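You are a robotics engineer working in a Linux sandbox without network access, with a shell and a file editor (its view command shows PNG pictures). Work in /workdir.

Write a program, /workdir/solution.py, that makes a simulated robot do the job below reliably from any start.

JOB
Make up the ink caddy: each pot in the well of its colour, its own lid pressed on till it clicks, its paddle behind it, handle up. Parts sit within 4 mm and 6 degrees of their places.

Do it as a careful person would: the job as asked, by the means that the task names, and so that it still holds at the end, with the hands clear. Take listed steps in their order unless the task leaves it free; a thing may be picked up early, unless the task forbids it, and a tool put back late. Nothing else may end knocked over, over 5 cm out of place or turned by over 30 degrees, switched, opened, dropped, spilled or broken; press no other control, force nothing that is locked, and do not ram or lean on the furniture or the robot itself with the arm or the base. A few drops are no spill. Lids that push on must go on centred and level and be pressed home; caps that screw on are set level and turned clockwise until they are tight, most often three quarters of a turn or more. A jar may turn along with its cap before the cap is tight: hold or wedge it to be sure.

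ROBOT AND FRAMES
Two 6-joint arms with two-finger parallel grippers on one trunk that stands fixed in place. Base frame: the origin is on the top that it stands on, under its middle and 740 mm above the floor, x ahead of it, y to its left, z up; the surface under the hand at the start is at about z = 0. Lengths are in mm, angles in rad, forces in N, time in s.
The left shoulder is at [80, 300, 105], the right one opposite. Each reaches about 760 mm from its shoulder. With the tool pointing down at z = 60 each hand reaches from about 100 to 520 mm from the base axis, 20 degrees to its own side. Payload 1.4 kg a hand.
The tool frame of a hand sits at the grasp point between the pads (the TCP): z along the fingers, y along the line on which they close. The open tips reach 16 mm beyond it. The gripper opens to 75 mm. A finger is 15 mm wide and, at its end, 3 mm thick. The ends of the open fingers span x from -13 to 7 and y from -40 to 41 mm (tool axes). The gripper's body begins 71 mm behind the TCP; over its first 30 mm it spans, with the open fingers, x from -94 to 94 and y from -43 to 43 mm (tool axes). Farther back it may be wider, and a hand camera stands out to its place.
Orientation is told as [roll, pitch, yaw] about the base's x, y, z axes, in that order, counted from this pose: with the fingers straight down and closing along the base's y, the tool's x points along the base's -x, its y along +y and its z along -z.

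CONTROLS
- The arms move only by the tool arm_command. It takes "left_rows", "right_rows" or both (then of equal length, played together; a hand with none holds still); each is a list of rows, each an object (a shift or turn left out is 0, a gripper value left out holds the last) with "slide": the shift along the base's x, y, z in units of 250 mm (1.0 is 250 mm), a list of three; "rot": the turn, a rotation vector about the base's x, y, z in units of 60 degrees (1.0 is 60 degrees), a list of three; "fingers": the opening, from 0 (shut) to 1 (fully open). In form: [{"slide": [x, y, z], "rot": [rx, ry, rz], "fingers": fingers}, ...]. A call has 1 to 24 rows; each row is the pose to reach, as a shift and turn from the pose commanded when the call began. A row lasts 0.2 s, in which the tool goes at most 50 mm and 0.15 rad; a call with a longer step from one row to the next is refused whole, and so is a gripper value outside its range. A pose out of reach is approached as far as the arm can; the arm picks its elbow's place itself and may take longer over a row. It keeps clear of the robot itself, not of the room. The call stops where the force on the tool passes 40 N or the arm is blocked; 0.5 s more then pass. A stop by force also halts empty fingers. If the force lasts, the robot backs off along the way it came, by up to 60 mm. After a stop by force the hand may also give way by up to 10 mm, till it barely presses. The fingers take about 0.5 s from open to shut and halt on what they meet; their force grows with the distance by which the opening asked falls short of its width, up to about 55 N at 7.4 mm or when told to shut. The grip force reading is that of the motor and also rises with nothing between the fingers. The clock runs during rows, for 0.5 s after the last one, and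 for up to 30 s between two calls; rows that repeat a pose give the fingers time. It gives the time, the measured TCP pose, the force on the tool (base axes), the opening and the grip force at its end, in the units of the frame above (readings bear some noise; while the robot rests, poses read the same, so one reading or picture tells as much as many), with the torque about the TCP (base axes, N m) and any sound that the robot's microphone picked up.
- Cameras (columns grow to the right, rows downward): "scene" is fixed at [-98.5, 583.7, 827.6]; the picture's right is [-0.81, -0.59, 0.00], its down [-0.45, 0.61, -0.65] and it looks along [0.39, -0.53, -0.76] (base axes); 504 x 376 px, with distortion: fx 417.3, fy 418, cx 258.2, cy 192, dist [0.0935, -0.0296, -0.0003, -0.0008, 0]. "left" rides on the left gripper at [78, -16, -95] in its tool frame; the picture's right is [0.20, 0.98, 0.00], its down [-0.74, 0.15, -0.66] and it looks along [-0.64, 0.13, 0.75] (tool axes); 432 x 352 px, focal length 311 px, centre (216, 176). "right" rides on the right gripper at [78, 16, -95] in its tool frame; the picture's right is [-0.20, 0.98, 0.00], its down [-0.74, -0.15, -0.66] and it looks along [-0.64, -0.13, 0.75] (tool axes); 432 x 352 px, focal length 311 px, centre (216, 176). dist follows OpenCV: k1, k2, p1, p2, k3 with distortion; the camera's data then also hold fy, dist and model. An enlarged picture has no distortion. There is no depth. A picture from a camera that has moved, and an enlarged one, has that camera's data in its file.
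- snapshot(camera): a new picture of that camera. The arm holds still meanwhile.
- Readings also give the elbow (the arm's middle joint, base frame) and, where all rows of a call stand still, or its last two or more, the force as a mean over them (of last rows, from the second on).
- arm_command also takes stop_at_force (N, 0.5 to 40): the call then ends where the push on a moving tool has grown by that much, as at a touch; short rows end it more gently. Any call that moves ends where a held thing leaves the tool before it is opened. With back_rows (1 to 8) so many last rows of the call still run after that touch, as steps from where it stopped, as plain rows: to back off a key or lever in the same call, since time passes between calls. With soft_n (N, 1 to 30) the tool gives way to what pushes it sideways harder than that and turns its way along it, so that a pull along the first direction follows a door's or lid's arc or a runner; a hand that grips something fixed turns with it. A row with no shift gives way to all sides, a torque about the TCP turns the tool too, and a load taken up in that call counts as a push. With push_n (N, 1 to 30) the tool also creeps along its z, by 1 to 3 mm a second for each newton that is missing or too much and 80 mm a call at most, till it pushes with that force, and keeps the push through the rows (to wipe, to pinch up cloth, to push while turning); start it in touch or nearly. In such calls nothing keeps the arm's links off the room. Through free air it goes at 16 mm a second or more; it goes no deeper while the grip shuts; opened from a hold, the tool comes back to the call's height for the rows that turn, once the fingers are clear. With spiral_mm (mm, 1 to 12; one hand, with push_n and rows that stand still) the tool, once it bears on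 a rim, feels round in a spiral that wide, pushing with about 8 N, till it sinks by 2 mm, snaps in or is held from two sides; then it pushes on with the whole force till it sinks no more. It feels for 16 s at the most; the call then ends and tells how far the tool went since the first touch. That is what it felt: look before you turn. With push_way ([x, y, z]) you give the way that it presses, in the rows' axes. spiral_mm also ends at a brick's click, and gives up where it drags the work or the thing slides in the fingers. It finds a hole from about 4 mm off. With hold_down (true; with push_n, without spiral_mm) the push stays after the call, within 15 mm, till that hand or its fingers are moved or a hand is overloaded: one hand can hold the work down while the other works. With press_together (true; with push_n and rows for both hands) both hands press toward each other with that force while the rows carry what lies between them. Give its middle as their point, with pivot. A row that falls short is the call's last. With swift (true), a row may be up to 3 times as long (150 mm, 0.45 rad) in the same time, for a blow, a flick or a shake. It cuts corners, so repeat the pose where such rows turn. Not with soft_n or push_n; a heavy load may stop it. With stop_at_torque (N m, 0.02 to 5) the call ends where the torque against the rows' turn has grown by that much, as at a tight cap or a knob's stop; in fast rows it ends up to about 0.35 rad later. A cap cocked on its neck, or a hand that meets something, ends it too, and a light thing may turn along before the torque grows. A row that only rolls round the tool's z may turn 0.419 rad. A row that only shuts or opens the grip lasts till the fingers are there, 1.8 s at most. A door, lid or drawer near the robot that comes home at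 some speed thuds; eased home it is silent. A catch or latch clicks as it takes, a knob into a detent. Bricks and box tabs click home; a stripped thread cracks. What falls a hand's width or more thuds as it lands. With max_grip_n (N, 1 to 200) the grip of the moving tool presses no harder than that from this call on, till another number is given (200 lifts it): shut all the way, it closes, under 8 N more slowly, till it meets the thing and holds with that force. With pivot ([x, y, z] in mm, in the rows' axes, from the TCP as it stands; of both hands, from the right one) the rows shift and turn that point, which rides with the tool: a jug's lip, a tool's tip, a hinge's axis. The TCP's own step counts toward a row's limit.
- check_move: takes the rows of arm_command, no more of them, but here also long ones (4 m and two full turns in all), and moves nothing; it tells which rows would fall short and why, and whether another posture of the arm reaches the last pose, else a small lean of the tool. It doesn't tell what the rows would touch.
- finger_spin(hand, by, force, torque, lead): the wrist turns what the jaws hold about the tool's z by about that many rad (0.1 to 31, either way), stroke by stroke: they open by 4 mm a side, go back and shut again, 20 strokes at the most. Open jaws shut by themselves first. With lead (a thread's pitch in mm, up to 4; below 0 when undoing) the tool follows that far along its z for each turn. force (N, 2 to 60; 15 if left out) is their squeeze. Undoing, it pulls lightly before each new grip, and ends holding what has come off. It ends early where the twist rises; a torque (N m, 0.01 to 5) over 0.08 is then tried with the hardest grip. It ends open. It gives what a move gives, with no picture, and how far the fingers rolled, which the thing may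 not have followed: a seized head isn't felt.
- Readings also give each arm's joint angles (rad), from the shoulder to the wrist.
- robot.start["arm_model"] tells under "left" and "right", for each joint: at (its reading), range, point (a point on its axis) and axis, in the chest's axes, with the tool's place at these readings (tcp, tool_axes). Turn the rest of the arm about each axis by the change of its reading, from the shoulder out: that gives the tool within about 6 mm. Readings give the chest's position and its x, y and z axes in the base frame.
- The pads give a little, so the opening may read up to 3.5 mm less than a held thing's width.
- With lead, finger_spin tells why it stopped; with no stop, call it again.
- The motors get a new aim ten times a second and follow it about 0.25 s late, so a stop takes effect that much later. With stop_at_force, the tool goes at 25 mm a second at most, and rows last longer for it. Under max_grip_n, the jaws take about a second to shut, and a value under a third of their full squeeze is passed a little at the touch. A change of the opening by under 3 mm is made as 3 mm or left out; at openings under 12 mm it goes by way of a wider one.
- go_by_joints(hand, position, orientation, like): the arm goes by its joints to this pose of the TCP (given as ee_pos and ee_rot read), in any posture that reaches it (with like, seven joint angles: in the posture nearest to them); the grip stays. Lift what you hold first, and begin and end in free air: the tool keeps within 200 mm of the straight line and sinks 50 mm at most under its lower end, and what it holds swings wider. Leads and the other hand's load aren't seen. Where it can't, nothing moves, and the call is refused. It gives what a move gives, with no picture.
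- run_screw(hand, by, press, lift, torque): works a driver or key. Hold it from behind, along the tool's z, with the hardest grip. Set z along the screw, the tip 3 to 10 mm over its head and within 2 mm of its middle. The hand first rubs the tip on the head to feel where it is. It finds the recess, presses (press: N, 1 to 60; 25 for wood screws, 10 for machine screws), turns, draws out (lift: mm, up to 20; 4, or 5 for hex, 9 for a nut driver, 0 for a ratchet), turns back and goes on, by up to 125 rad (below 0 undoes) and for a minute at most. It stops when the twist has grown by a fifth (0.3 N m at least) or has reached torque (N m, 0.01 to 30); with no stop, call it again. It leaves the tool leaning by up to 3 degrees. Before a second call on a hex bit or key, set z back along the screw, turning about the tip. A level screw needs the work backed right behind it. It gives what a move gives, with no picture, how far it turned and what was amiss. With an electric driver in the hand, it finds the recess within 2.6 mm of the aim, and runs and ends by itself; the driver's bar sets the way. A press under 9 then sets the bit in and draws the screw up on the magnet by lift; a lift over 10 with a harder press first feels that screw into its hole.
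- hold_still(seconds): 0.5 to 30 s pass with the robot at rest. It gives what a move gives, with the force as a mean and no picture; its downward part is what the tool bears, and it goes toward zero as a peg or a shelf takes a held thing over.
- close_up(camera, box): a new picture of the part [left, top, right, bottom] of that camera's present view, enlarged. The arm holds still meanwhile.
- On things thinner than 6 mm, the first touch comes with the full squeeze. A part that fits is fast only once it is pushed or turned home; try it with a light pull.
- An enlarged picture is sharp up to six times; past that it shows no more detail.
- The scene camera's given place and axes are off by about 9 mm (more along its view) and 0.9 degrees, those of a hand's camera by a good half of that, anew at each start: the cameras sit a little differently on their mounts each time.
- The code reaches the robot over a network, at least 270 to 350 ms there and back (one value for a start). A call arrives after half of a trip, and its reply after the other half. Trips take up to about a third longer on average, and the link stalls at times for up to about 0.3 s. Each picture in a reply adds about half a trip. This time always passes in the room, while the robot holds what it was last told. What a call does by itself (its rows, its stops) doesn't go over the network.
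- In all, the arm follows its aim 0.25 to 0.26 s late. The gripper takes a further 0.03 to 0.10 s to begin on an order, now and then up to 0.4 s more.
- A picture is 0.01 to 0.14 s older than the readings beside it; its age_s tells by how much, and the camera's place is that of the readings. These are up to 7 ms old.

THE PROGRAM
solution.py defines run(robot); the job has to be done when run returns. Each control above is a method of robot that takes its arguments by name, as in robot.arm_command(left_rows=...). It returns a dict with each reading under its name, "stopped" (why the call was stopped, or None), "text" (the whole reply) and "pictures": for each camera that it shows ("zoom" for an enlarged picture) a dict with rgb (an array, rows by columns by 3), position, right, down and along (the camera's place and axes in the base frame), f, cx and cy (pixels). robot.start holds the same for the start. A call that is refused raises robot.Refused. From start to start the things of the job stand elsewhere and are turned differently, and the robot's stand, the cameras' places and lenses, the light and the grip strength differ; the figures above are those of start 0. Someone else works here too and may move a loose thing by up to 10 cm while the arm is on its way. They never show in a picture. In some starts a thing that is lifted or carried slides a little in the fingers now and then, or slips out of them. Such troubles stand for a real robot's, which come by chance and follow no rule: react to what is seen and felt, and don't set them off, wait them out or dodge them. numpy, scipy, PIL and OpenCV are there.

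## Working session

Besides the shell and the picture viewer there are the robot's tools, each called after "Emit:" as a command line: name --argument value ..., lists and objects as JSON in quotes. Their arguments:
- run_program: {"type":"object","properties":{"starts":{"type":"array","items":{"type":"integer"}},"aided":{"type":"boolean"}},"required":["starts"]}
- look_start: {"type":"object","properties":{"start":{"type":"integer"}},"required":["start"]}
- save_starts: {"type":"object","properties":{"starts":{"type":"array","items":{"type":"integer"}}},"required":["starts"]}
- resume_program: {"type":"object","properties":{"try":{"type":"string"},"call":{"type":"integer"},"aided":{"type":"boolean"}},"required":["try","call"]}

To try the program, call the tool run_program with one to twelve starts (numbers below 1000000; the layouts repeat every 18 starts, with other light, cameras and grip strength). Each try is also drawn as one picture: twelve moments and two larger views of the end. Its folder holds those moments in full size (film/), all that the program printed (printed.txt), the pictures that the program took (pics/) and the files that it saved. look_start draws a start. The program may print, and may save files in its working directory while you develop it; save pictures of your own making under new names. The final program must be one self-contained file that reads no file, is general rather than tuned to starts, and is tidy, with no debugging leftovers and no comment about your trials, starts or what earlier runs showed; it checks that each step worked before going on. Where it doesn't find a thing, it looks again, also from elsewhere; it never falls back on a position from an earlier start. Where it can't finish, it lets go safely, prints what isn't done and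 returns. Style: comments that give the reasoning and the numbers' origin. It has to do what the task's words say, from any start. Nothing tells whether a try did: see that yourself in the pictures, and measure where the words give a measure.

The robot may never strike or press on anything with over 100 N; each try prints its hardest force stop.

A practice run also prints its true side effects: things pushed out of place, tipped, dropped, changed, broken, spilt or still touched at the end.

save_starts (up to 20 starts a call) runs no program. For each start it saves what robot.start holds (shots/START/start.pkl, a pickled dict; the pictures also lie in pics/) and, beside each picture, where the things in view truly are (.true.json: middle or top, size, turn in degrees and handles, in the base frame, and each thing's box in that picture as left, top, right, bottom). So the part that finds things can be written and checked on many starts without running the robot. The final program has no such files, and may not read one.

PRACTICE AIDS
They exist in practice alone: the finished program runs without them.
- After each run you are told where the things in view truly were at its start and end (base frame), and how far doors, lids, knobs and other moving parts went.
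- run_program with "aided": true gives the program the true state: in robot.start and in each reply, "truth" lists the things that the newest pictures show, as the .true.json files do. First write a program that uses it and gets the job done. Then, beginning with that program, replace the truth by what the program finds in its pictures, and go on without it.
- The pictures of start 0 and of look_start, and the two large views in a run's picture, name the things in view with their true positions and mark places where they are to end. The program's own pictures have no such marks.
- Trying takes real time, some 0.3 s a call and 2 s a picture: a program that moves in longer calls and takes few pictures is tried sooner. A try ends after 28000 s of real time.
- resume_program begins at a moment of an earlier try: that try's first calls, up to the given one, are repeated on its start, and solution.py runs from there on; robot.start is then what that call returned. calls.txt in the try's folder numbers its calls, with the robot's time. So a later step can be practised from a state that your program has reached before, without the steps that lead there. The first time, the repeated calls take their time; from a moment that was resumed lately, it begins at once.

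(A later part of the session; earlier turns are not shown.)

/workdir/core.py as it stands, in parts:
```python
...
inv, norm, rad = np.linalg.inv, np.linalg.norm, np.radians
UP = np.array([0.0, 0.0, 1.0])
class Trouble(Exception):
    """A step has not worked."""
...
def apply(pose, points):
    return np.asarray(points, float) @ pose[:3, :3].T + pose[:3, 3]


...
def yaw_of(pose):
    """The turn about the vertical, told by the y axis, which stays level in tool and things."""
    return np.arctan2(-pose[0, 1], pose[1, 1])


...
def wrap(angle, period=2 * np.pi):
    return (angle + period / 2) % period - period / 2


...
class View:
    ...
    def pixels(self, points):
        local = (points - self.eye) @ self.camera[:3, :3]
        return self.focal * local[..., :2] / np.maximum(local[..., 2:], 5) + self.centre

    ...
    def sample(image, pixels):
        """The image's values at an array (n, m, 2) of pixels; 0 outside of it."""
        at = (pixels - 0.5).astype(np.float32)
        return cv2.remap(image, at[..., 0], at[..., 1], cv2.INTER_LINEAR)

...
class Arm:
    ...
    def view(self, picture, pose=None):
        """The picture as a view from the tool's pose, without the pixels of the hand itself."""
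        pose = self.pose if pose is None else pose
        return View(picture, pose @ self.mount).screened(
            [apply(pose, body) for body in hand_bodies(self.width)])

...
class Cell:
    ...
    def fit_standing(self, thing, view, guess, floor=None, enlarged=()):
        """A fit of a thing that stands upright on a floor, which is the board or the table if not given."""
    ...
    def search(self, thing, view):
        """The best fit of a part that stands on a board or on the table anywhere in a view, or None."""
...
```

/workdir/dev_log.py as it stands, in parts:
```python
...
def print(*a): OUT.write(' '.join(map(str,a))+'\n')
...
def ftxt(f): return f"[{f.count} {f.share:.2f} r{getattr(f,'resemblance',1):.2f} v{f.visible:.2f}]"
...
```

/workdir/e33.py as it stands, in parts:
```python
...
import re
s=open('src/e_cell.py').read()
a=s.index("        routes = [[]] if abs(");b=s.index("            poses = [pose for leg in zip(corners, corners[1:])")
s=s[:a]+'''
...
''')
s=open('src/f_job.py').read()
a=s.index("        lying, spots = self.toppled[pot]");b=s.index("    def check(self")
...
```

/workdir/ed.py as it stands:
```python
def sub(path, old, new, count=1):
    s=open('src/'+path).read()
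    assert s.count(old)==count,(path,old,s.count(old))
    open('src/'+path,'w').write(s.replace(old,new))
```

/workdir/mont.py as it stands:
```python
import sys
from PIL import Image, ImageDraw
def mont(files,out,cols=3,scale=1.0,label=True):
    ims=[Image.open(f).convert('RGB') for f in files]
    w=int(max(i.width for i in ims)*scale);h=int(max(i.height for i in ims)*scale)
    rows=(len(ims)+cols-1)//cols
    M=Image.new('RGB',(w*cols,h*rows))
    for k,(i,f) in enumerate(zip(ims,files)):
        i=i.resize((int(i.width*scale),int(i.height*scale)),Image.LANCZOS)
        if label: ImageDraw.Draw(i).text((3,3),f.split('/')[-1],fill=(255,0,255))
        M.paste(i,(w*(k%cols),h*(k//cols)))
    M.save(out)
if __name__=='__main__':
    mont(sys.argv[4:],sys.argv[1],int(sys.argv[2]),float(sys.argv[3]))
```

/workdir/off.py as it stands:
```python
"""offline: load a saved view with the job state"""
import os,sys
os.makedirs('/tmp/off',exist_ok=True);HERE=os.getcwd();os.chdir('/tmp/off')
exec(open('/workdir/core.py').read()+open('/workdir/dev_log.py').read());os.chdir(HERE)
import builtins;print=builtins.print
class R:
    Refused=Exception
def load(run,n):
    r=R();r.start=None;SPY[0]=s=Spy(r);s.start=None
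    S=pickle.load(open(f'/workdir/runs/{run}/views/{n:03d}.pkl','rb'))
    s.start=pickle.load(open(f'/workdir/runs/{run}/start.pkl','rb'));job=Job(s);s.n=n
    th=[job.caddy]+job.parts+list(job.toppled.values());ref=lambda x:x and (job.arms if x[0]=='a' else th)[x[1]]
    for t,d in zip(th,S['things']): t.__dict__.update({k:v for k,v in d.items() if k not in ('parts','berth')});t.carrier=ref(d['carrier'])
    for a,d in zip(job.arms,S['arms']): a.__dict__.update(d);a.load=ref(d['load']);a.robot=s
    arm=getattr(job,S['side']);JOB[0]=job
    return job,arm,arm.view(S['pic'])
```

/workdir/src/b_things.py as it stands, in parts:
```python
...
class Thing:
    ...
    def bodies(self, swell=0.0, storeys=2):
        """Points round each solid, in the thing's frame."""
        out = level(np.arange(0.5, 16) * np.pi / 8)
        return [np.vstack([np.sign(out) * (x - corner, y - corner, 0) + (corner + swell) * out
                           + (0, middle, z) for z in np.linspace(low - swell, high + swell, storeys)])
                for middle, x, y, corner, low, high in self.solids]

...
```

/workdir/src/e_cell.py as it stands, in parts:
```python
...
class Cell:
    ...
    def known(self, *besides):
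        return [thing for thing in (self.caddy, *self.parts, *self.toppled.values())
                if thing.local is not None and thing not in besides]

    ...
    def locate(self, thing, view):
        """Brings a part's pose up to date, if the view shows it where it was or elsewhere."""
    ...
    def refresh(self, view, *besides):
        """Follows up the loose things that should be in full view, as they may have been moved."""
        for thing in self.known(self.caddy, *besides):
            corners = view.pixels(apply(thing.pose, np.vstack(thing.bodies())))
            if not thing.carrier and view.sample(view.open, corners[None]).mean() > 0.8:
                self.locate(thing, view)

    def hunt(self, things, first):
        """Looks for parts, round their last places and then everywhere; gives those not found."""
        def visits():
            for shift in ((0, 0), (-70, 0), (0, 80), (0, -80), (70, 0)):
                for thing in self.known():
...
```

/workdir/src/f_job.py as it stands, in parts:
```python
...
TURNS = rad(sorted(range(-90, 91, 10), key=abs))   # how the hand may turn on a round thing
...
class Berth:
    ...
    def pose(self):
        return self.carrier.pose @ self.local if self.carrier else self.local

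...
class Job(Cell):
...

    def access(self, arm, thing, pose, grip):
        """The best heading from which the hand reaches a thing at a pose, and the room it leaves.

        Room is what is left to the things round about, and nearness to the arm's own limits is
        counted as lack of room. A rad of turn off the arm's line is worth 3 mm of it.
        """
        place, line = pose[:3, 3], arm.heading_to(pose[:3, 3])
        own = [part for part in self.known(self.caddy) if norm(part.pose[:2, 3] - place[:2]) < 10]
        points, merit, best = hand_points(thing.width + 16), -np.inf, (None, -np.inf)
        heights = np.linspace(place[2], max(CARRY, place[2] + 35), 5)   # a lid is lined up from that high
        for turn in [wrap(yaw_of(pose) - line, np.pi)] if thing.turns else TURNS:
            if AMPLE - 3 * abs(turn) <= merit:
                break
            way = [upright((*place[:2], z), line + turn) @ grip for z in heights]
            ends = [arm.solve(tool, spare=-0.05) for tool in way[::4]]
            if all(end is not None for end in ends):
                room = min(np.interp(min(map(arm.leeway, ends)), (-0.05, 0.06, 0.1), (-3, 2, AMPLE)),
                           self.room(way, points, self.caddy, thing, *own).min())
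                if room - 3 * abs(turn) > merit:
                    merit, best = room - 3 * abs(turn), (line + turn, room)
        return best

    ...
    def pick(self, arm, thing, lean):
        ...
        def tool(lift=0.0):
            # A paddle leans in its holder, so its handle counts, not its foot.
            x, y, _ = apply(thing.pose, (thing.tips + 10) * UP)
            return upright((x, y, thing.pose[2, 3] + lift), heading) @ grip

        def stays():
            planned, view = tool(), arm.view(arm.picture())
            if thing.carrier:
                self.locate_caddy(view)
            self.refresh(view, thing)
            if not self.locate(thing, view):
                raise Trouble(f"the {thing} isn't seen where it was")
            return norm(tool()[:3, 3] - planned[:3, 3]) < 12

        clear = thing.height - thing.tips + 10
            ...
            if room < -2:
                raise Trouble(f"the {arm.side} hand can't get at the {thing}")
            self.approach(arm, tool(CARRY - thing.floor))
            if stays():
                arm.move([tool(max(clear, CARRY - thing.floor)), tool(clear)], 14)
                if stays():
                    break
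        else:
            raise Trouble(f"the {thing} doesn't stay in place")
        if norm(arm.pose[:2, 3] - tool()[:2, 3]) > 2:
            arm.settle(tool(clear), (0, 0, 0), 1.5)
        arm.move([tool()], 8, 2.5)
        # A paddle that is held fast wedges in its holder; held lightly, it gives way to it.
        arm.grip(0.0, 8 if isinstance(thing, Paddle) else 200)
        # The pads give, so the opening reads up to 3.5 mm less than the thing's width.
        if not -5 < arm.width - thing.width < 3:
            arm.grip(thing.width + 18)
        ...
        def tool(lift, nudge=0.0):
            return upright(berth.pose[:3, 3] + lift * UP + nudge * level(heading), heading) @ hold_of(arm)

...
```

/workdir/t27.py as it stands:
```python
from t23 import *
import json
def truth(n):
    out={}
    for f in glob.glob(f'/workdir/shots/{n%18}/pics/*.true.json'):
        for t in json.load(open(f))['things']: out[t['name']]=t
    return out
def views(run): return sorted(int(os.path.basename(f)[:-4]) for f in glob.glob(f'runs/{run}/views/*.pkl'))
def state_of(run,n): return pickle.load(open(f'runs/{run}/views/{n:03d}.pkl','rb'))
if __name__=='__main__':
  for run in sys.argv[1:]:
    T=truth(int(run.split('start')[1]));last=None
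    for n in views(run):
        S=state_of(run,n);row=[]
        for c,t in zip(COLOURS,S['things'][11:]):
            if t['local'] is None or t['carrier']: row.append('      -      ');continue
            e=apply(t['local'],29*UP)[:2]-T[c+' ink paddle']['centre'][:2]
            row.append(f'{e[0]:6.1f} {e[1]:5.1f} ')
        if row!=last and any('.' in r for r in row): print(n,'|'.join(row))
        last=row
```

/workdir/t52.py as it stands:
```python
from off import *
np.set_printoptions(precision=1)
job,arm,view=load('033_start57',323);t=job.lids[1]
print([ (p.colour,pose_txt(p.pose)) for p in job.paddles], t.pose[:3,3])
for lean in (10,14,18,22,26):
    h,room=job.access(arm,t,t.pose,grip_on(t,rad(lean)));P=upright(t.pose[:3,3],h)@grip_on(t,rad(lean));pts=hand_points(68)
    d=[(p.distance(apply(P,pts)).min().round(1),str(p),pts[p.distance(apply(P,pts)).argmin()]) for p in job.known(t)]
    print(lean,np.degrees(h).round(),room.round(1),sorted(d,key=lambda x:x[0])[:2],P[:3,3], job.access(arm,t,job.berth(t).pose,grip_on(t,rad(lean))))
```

View /workdir/pics/m.png

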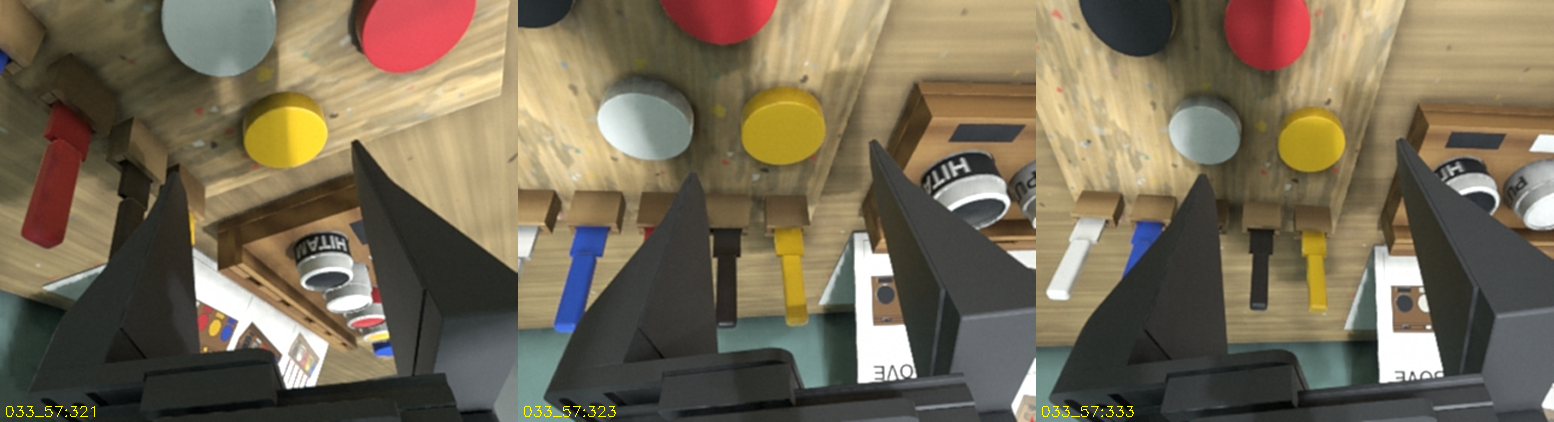

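```bash
cd /workdir && sed -i "s/load('033_start57',323)/load('033_start57',333)/" t52.py && python3 t52.py | cut -c1-330 | sed 's/np.float64//g'; python3 t27.py 033_start57 | head -12
```

```text
[('blue', '[ 386.4 -358.     7. ] tilt [0.6 1.1] yaw -8.7'), ('yellow', '[ 392.7 -222.8    7.3] tilt [-1.4  3.3] yaw -8.6'), ('red', '[ 392.6 -313.2    7.1] tilt [ 0.5 -3.8] yaw -8.7'), ('white', '[ 380.3 -404.6    9.4] tilt [-0.2  3.1] yaw -6.5'), ('black', '[ 404.7 -278.5    9.7] tilt [0.1 0.4] yaw -6.8')] [ 318.6 -228.3    8.
10 72.0 10.0 [((11.6), 'yellow paddle', array([-42., -52., -50.])), ((31.5), 'caddy', array([-47.9,  43.8, -14. ]))] [ 318.4 -229.1   28.2] (None, -inf)
14 12.0 8.4 [((7.4), 'black paddle', array([-86., -52., -50.])), ((12.2), 'white lid', array([  8.2, -40. ,   3. ]))] [ 316.6 -228.7   28.5] ((0.8863198805766124), (10.0))
18 12.0 9.2 [((8.3), 'black paddle', array([-97., -52., -50.])), ((11.8), 'white lid', array([  8.2, -40. ,   3. ]))] [ 315.4 -229.    28.7] ((0.8863198805766124), (10.0))
22 -8.0 10.0 [((11.6), 'yellow paddle', array([-97.,  34., -50.])), ((13.7), 'white lid', array([ -2.8, -40. ,   3. ]))] [ 314.2 -227.7   28.7] ((0.8863198805766124), (10.0))
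26 12.0 10.0 [((10.6), 'white lid', array([  8.9, -41.8,  -5. ])), ((13.0), 'black paddle', array([-97., -52., -50.]))] [ 313.  -229.5   28.7] ((0.8863198805766124), (10.0))
54   -6.3   8.4 |      -      |  -6.0   7.6 |      -      |  -5.3   7.9 
56   -6.3   8.4 |      -      |  -8.7   7.8 |      -      |  -5.2   7.9 
58   -5.3   5.8 |      -      |  -9.1   5.5 |      -      |  -4.2   6.2 
60   -4.0   7.9 |  -7.3   7.4 |  -3.9   7.1 |      -      |  -4.2   7.2 
62   -6.5   6.6 |  -7.3   7.4 |  -5.5   6.1 |      -      |  -5.2   6.3 
64   -4.1   8.2 |  -4.3   7.6 |  -5.5   6.1 |      -      |  -5.2   6.3 
66   -6.5   7.2 |  -4.3   7.6 |  -5.5   6.1 |      -      |  -6.3   6.7 
68   -6.5   7.2 |  -4.0   7.3 |  -3.1   6.5 |      -      |  -3.2   7.7 
70   -6.0   6.5 |  -4.0   7.3 |  -4.8   5.6 |  -9.1   7.3 |  -3.2   7.7 
73   -2.8   7.8 |  -1.8   8.4 |  -4.8   5.6 |  -9.1   7.3 |  -3.2   7.7 
99   -2.8   7.8 |  -0.1   1.6 |  -4.8   5.6 |  -9.1   7.3 |   3.8  -4.6 
127   -2.8   7.8 |  -6.4   7.6 |  -4.8   5.6 |  -9.1   7.3 |   3.8  -4.6 
```

```bash
cd /workdir && python3 t27.py 033_start57 | tail -n +13 | head -8; cat > t53.py <<'E'
from t27 import *
run=sys.argv[1]
for n in map(int,sys.argv[2:]):
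    job,arm,v=load(run,n)
    for p in job.paddles:
        if p.local is None or p.carrier: continue
        c=v.pixels(apply(p.pose,np.vstack(p.bodies())));vis=v.sample(v.open,c[None]).mean();old=apply(p.pose,29*UP)
        if vis>.6:
            f=job.fit_standing(p,v,p.pose,p.floor);s=job.search(p,v)
            print(n,p,round(float(vis),2),'dist',norm(old-v.eye).round(),ftxt(f),f.good,apply(f.pose,29*UP)-old,np.sqrt(np.diag(f.doubt))[:2],'search',s and (ftxt(s),apply(s.pose,29*UP)-old))
E
python3 t53.py 033_start57 97 323 325 333;  python3 mont.py pics/m2.png 2 0.9 runs/033_start57/ov/097.jpg runs/033_start57/ov/323.jpg
```

```text
162   -2.8   7.8 |   1.2   1.3 |  -4.8   5.6 |  -9.1   7.3 |   3.8  -4.6 
264   -5.0   8.0 |   1.2   1.3 |  -4.8   5.6 |  -9.1   7.3 |   3.8  -4.6 
266   -6.6   9.3 |   1.2   1.3 |  -4.8   5.6 |  -9.1   7.3 |   3.8  -4.6 
323   -6.6   9.3 |   1.2   1.3 |  -5.4   6.8 |  -9.1   7.3 |   3.8  -4.6 
325   -5.1   7.6 | -10.6   6.6 |  -5.4   6.8 |  -9.1   7.3 |   3.8  -4.6 
335   -5.1   7.6 |  -0.6   6.5 |  -5.4   6.8 |  -5.7   7.1 |  -1.8   7.1 
337   -5.1   7.6 |  -0.6   6.5 |  -5.7   3.1 |  -5.7   7.1 |  -1.8   7.1 
377   -5.1   7.6 |  -0.6   6.5 |  -7.3   4.5 |  -5.7   7.1 |  -1.8   7.1 Traceback (most recent call last):
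  File "/workdir/t53.py", line 4, in <module>
    job,arm,v=load(run,n)
              ~~~~^^^^^^^
  File "/workdir/off.py", line 10, in load
    S=pickle.load(open(f'/workdir/runs/{run}/views/{n:03d}.pkl','rb'))
                  ~~~~^^^^^^^^^^^^^^^^^^^^^^^^^^^^^^^^^^^^^^^^^^^^^^^
FileNotFoundError: [Errno 2] No such file or directory: '/workdir/runs/033_start57/views/097.pkl'
Traceback (most recent call last):
  File "/workdir/mont.py", line 14, in <module>
    mont(sys.argv[4:],sys.argv[1],int(sys.argv[2]),float(sys.argv[3]))
    ~~~~^^^^^^^^^^^^^^^^^^^^^^^^^^^^^^^^^^^^^^^^^^^^^^^^^^^^^^^^^^^^^^
  File "/workdir/mont.py", line 4, in mont
    ims=[Image.open(f).convert('RGB') for f in files]
         ~~~~~~~~~~^^^
FileNotFoundError: [Errno 2] No such file or directory: 'runs/033_start57/ov/097.jpg'
```

View /workdir/pics/m2.png

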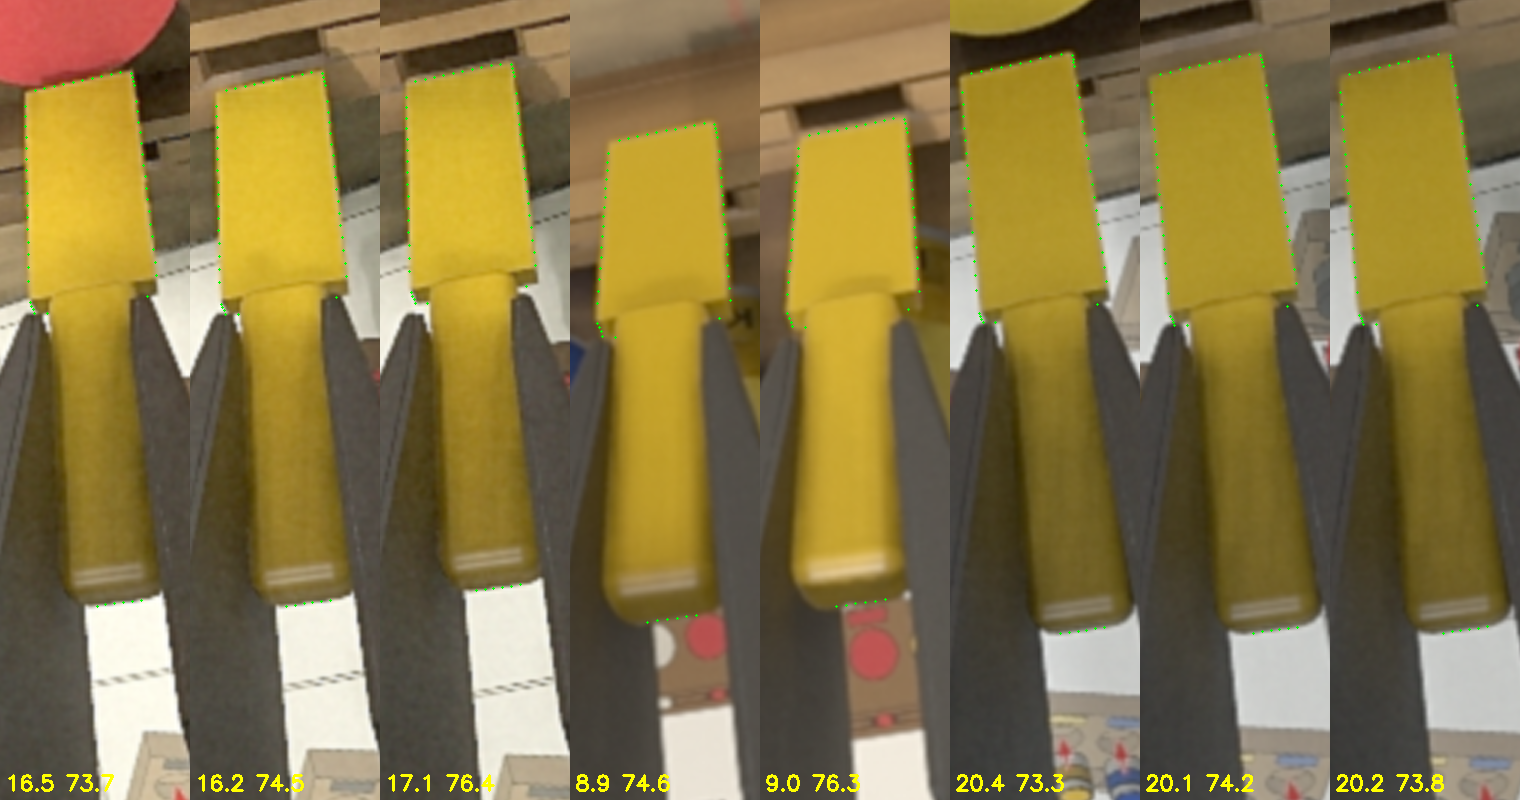

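```bash
cd /workdir && ls runs/033_start57/views | sed -n '/^09\|^15\|^16/p' | tr '\n' ' '; python3 t53.py 033_start57 95 160 323 325 333;  python3 mont.py pics/m2.png 2 0.9 runs/033_start57/ov/095.jpg runs/033_start57/ov/323.jpg
```

```text
095.pkl 099.pkl 151.pkl 153.pkl 160.pkl 162.pkl 164.pkl 166.pkl 168.pkl 95 blue paddle 0.75 dist 605.0 [20 0.62 r0.20 v0.50] True [-0.2 -4.3  1. ] [3.3 4.1] search None
95 yellow paddle 1.0 dist 505.0 [45 0.70 r0.35 v1.00] True [ 1.7 -6.8  0.5] [2.6 3. ] search None
95 red paddle 0.75 dist 570.0 [41 0.91 r0.22 v0.70] True [  8.4 -11.7   2.3] [2.4 3.2] search None
95 white paddle 0.75 dist 640.0 [10 0.30 r0.14 v0.52] False [-1.9  2.9 -0.6] [3.5 4.4] search None
95 black paddle 0.83 dist 536.0 [34 0.63 r0.34 v0.84] True [  6.3 -10.9   1.6] [3.3 3.9] search None
160 yellow paddle 0.87 dist 384.0 [41 0.79 r0.75 v0.81] True [ 7.  -7.3  1.1] [1.3 2.7] search ('[40 0.77 r0.75 v0.81]', array([ 7.4, -7.9,  0.9]))
323 blue paddle 0.89 dist 288.0 [50 0.91 r0.58 v0.86] True [ 0.6 -1.4 -0.4] [1.3 0.8] search ('[49 0.89 r0.58 v0.86]', array([ 1.1, -1.7, -0.9]))
323 yellow paddle 1.0 dist 283.0 [18 0.28 r0.86 v1.00] False [-6.7  4.4 -0.9] [1.5 1.4] search ('[48 0.75 r1.00 v1.00]', array([-12.6,   5.2,  -1.7]))
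325 yellow paddle 0.75 dist 211.0 [28 0.74 r0.14 v0.59] True [ 4.  -0.2  0.8] [2.9 0.6] search None
333 yellow paddle 1.0 dist 320.0 [40 0.62 r1.00 v1.00] True [ 1.1 -1.2  0.9] [4.4 0.8] search ('[56 0.88 r1.00 v1.00]', array([10.2, -0.2,  1.4]))
333 white paddle 1.0 dist 345.0 [43 0.67 r0.69 v1.00] True [ 3.2 -0.7 -1.3] [1.6 1.2] search None
333 black paddle 1.0 dist 327.0 [24 0.38 r0.00 v1.00] False [-1.3 -2.1 -0.5] [2.2 1.2] search ('[59 0.92 r1.00 v1.00]', array([-5.6, 11.9, -1.5]))
```

View /workdir/pics/m2.png

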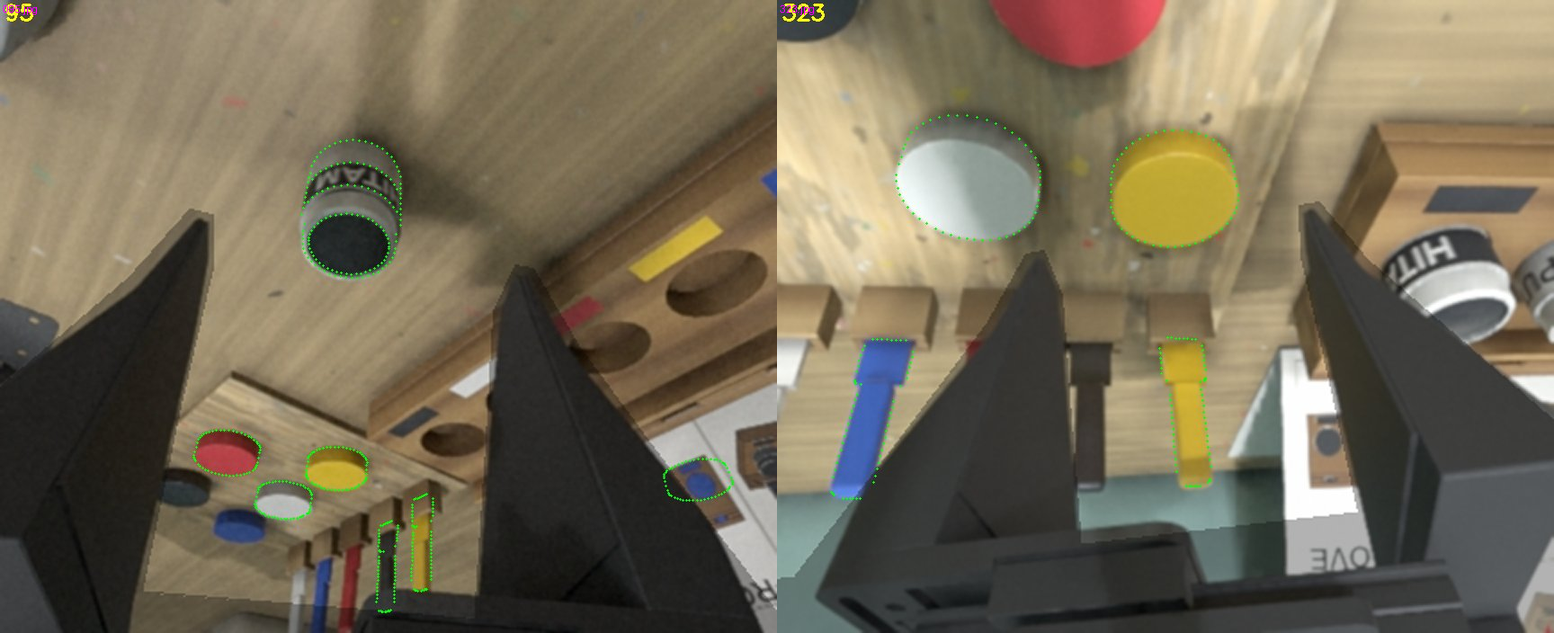

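```bash
cd /workdir && python3 - <<'E'
from ed import sub
sub('e_cell.py','''        """Follows up the loose things that should be in full view, as they may have been moved."""
        for thing in self.known(self.caddy, *besides):
            corners = view.pixels(apply(thing.pose, np.vstack(thing.bodies())))
            if not thing.carrier and view.sample(view.open, corners[None]).mean() > 0.8:
                self.locate(thing, view)
''','''        """Follows up the loose things that should be in full view, as they may have been moved.

        A degree of error in the camera's aim is 6 mm at 360 mm, so farther things are left alone.
        """
        for thing in self.known(self.caddy, *besides):
            corners = view.pixels(apply(thing.pose, np.vstack(thing.bodies())))
            near = norm(thing.pose[:3, 3] - view.eye) < 360
            if near and not thing.carrier and view.sample(view.open, corners[None]).mean() > 0.8:
                self.locate(thing, view)
''')
sub('f_job.py','''    def access(self, arm, thing, pose, grip):
        """The best heading from which the hand reaches a thing at a pose, and the room it leaves.
''','''    def access(self, arm, thing, pose, grip, heading=None):
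        """The best heading (or the given one) to reach a thing at a pose, and the room it leaves.
''')
sub('f_job.py','''        for turn in [wrap(yaw_of(pose) - line, np.pi)] if thing.turns else TURNS:
''','''        turns = [wrap(yaw_of(pose) - line, np.pi)] if thing.turns else TURNS
        for turn in turns if heading is None else [heading - line]:
''')
sub('f_job.py','''            return norm(tool()[:3, 3] - planned[:3, 3]) < 12
''','''            # The look may also have shown that a neighbour stands nearer than was thought.
            return (norm(tool()[:3, 3] - planned[:3, 3]) < 12
                    and self.access(arm, thing, thing.pose, grip, heading)[1] > min(room, 4) - 4)
''')
sub('f_job.py','''raise Trouble(f"the {thing} doesn't stay in place")''','''raise Trouble(f"things round the {thing} don't stay in place")''')
E
python3 build.py dev_log.py dev6.py; (timeout 550 python3 mock2.py 1 13 14 > /tmp/m2.txt 2>&1; cat /tmp/m2.txt)
```

```text
1765 lines
Traceback (most recent call last):
  File "/workdir/mock2.py", line 29, in <module>
    try: c.bring(cur)
         ~~~~~~~^^^^^
  File "/workdir/core.py", line 1625, in bring
    if not self.attempt(self.carry, thing, arm, lean, stop):
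           ~~~~~~~~~~~~^^^^^^^^^^^^^^^^^^^^^^^^^^^^^^^^^^^^
  File "/workdir/core.py", line 1554, in attempt
    step(*args, **options)
    ~~~~^^^^^^^^^^^^^^^^^^
  File "/workdir/core.py", line 1562, in carry
    self.pick(arm, thing, lean)
    ~~~~~~~~~^^^^^^^^^^^^^^^^^^
  File "/workdir/core.py", line 1413, in pick
    self.lift(arm)
    ~~~~~~~~~^^^^^
  File "/workdir/core.py", line 1423, in lift
    if not thing.painted(arm.view(arm.picture()), thing.pose, 20):
           ~~~~~~~~~~~~~^^^^^^^^^^^^^^^^^^^^^^^^^^^^^^^^^^^^^^^^^
  File "/workdir/core.py", line 357, in painted
    lower, upper = np.median(view.sample(view.rgb, view.pixels(apply(pose, spots))), axis=1) + 0.03
                             ^^^^^^^^^^^
AttributeError: 'V' object has no attribute 'sample'
```

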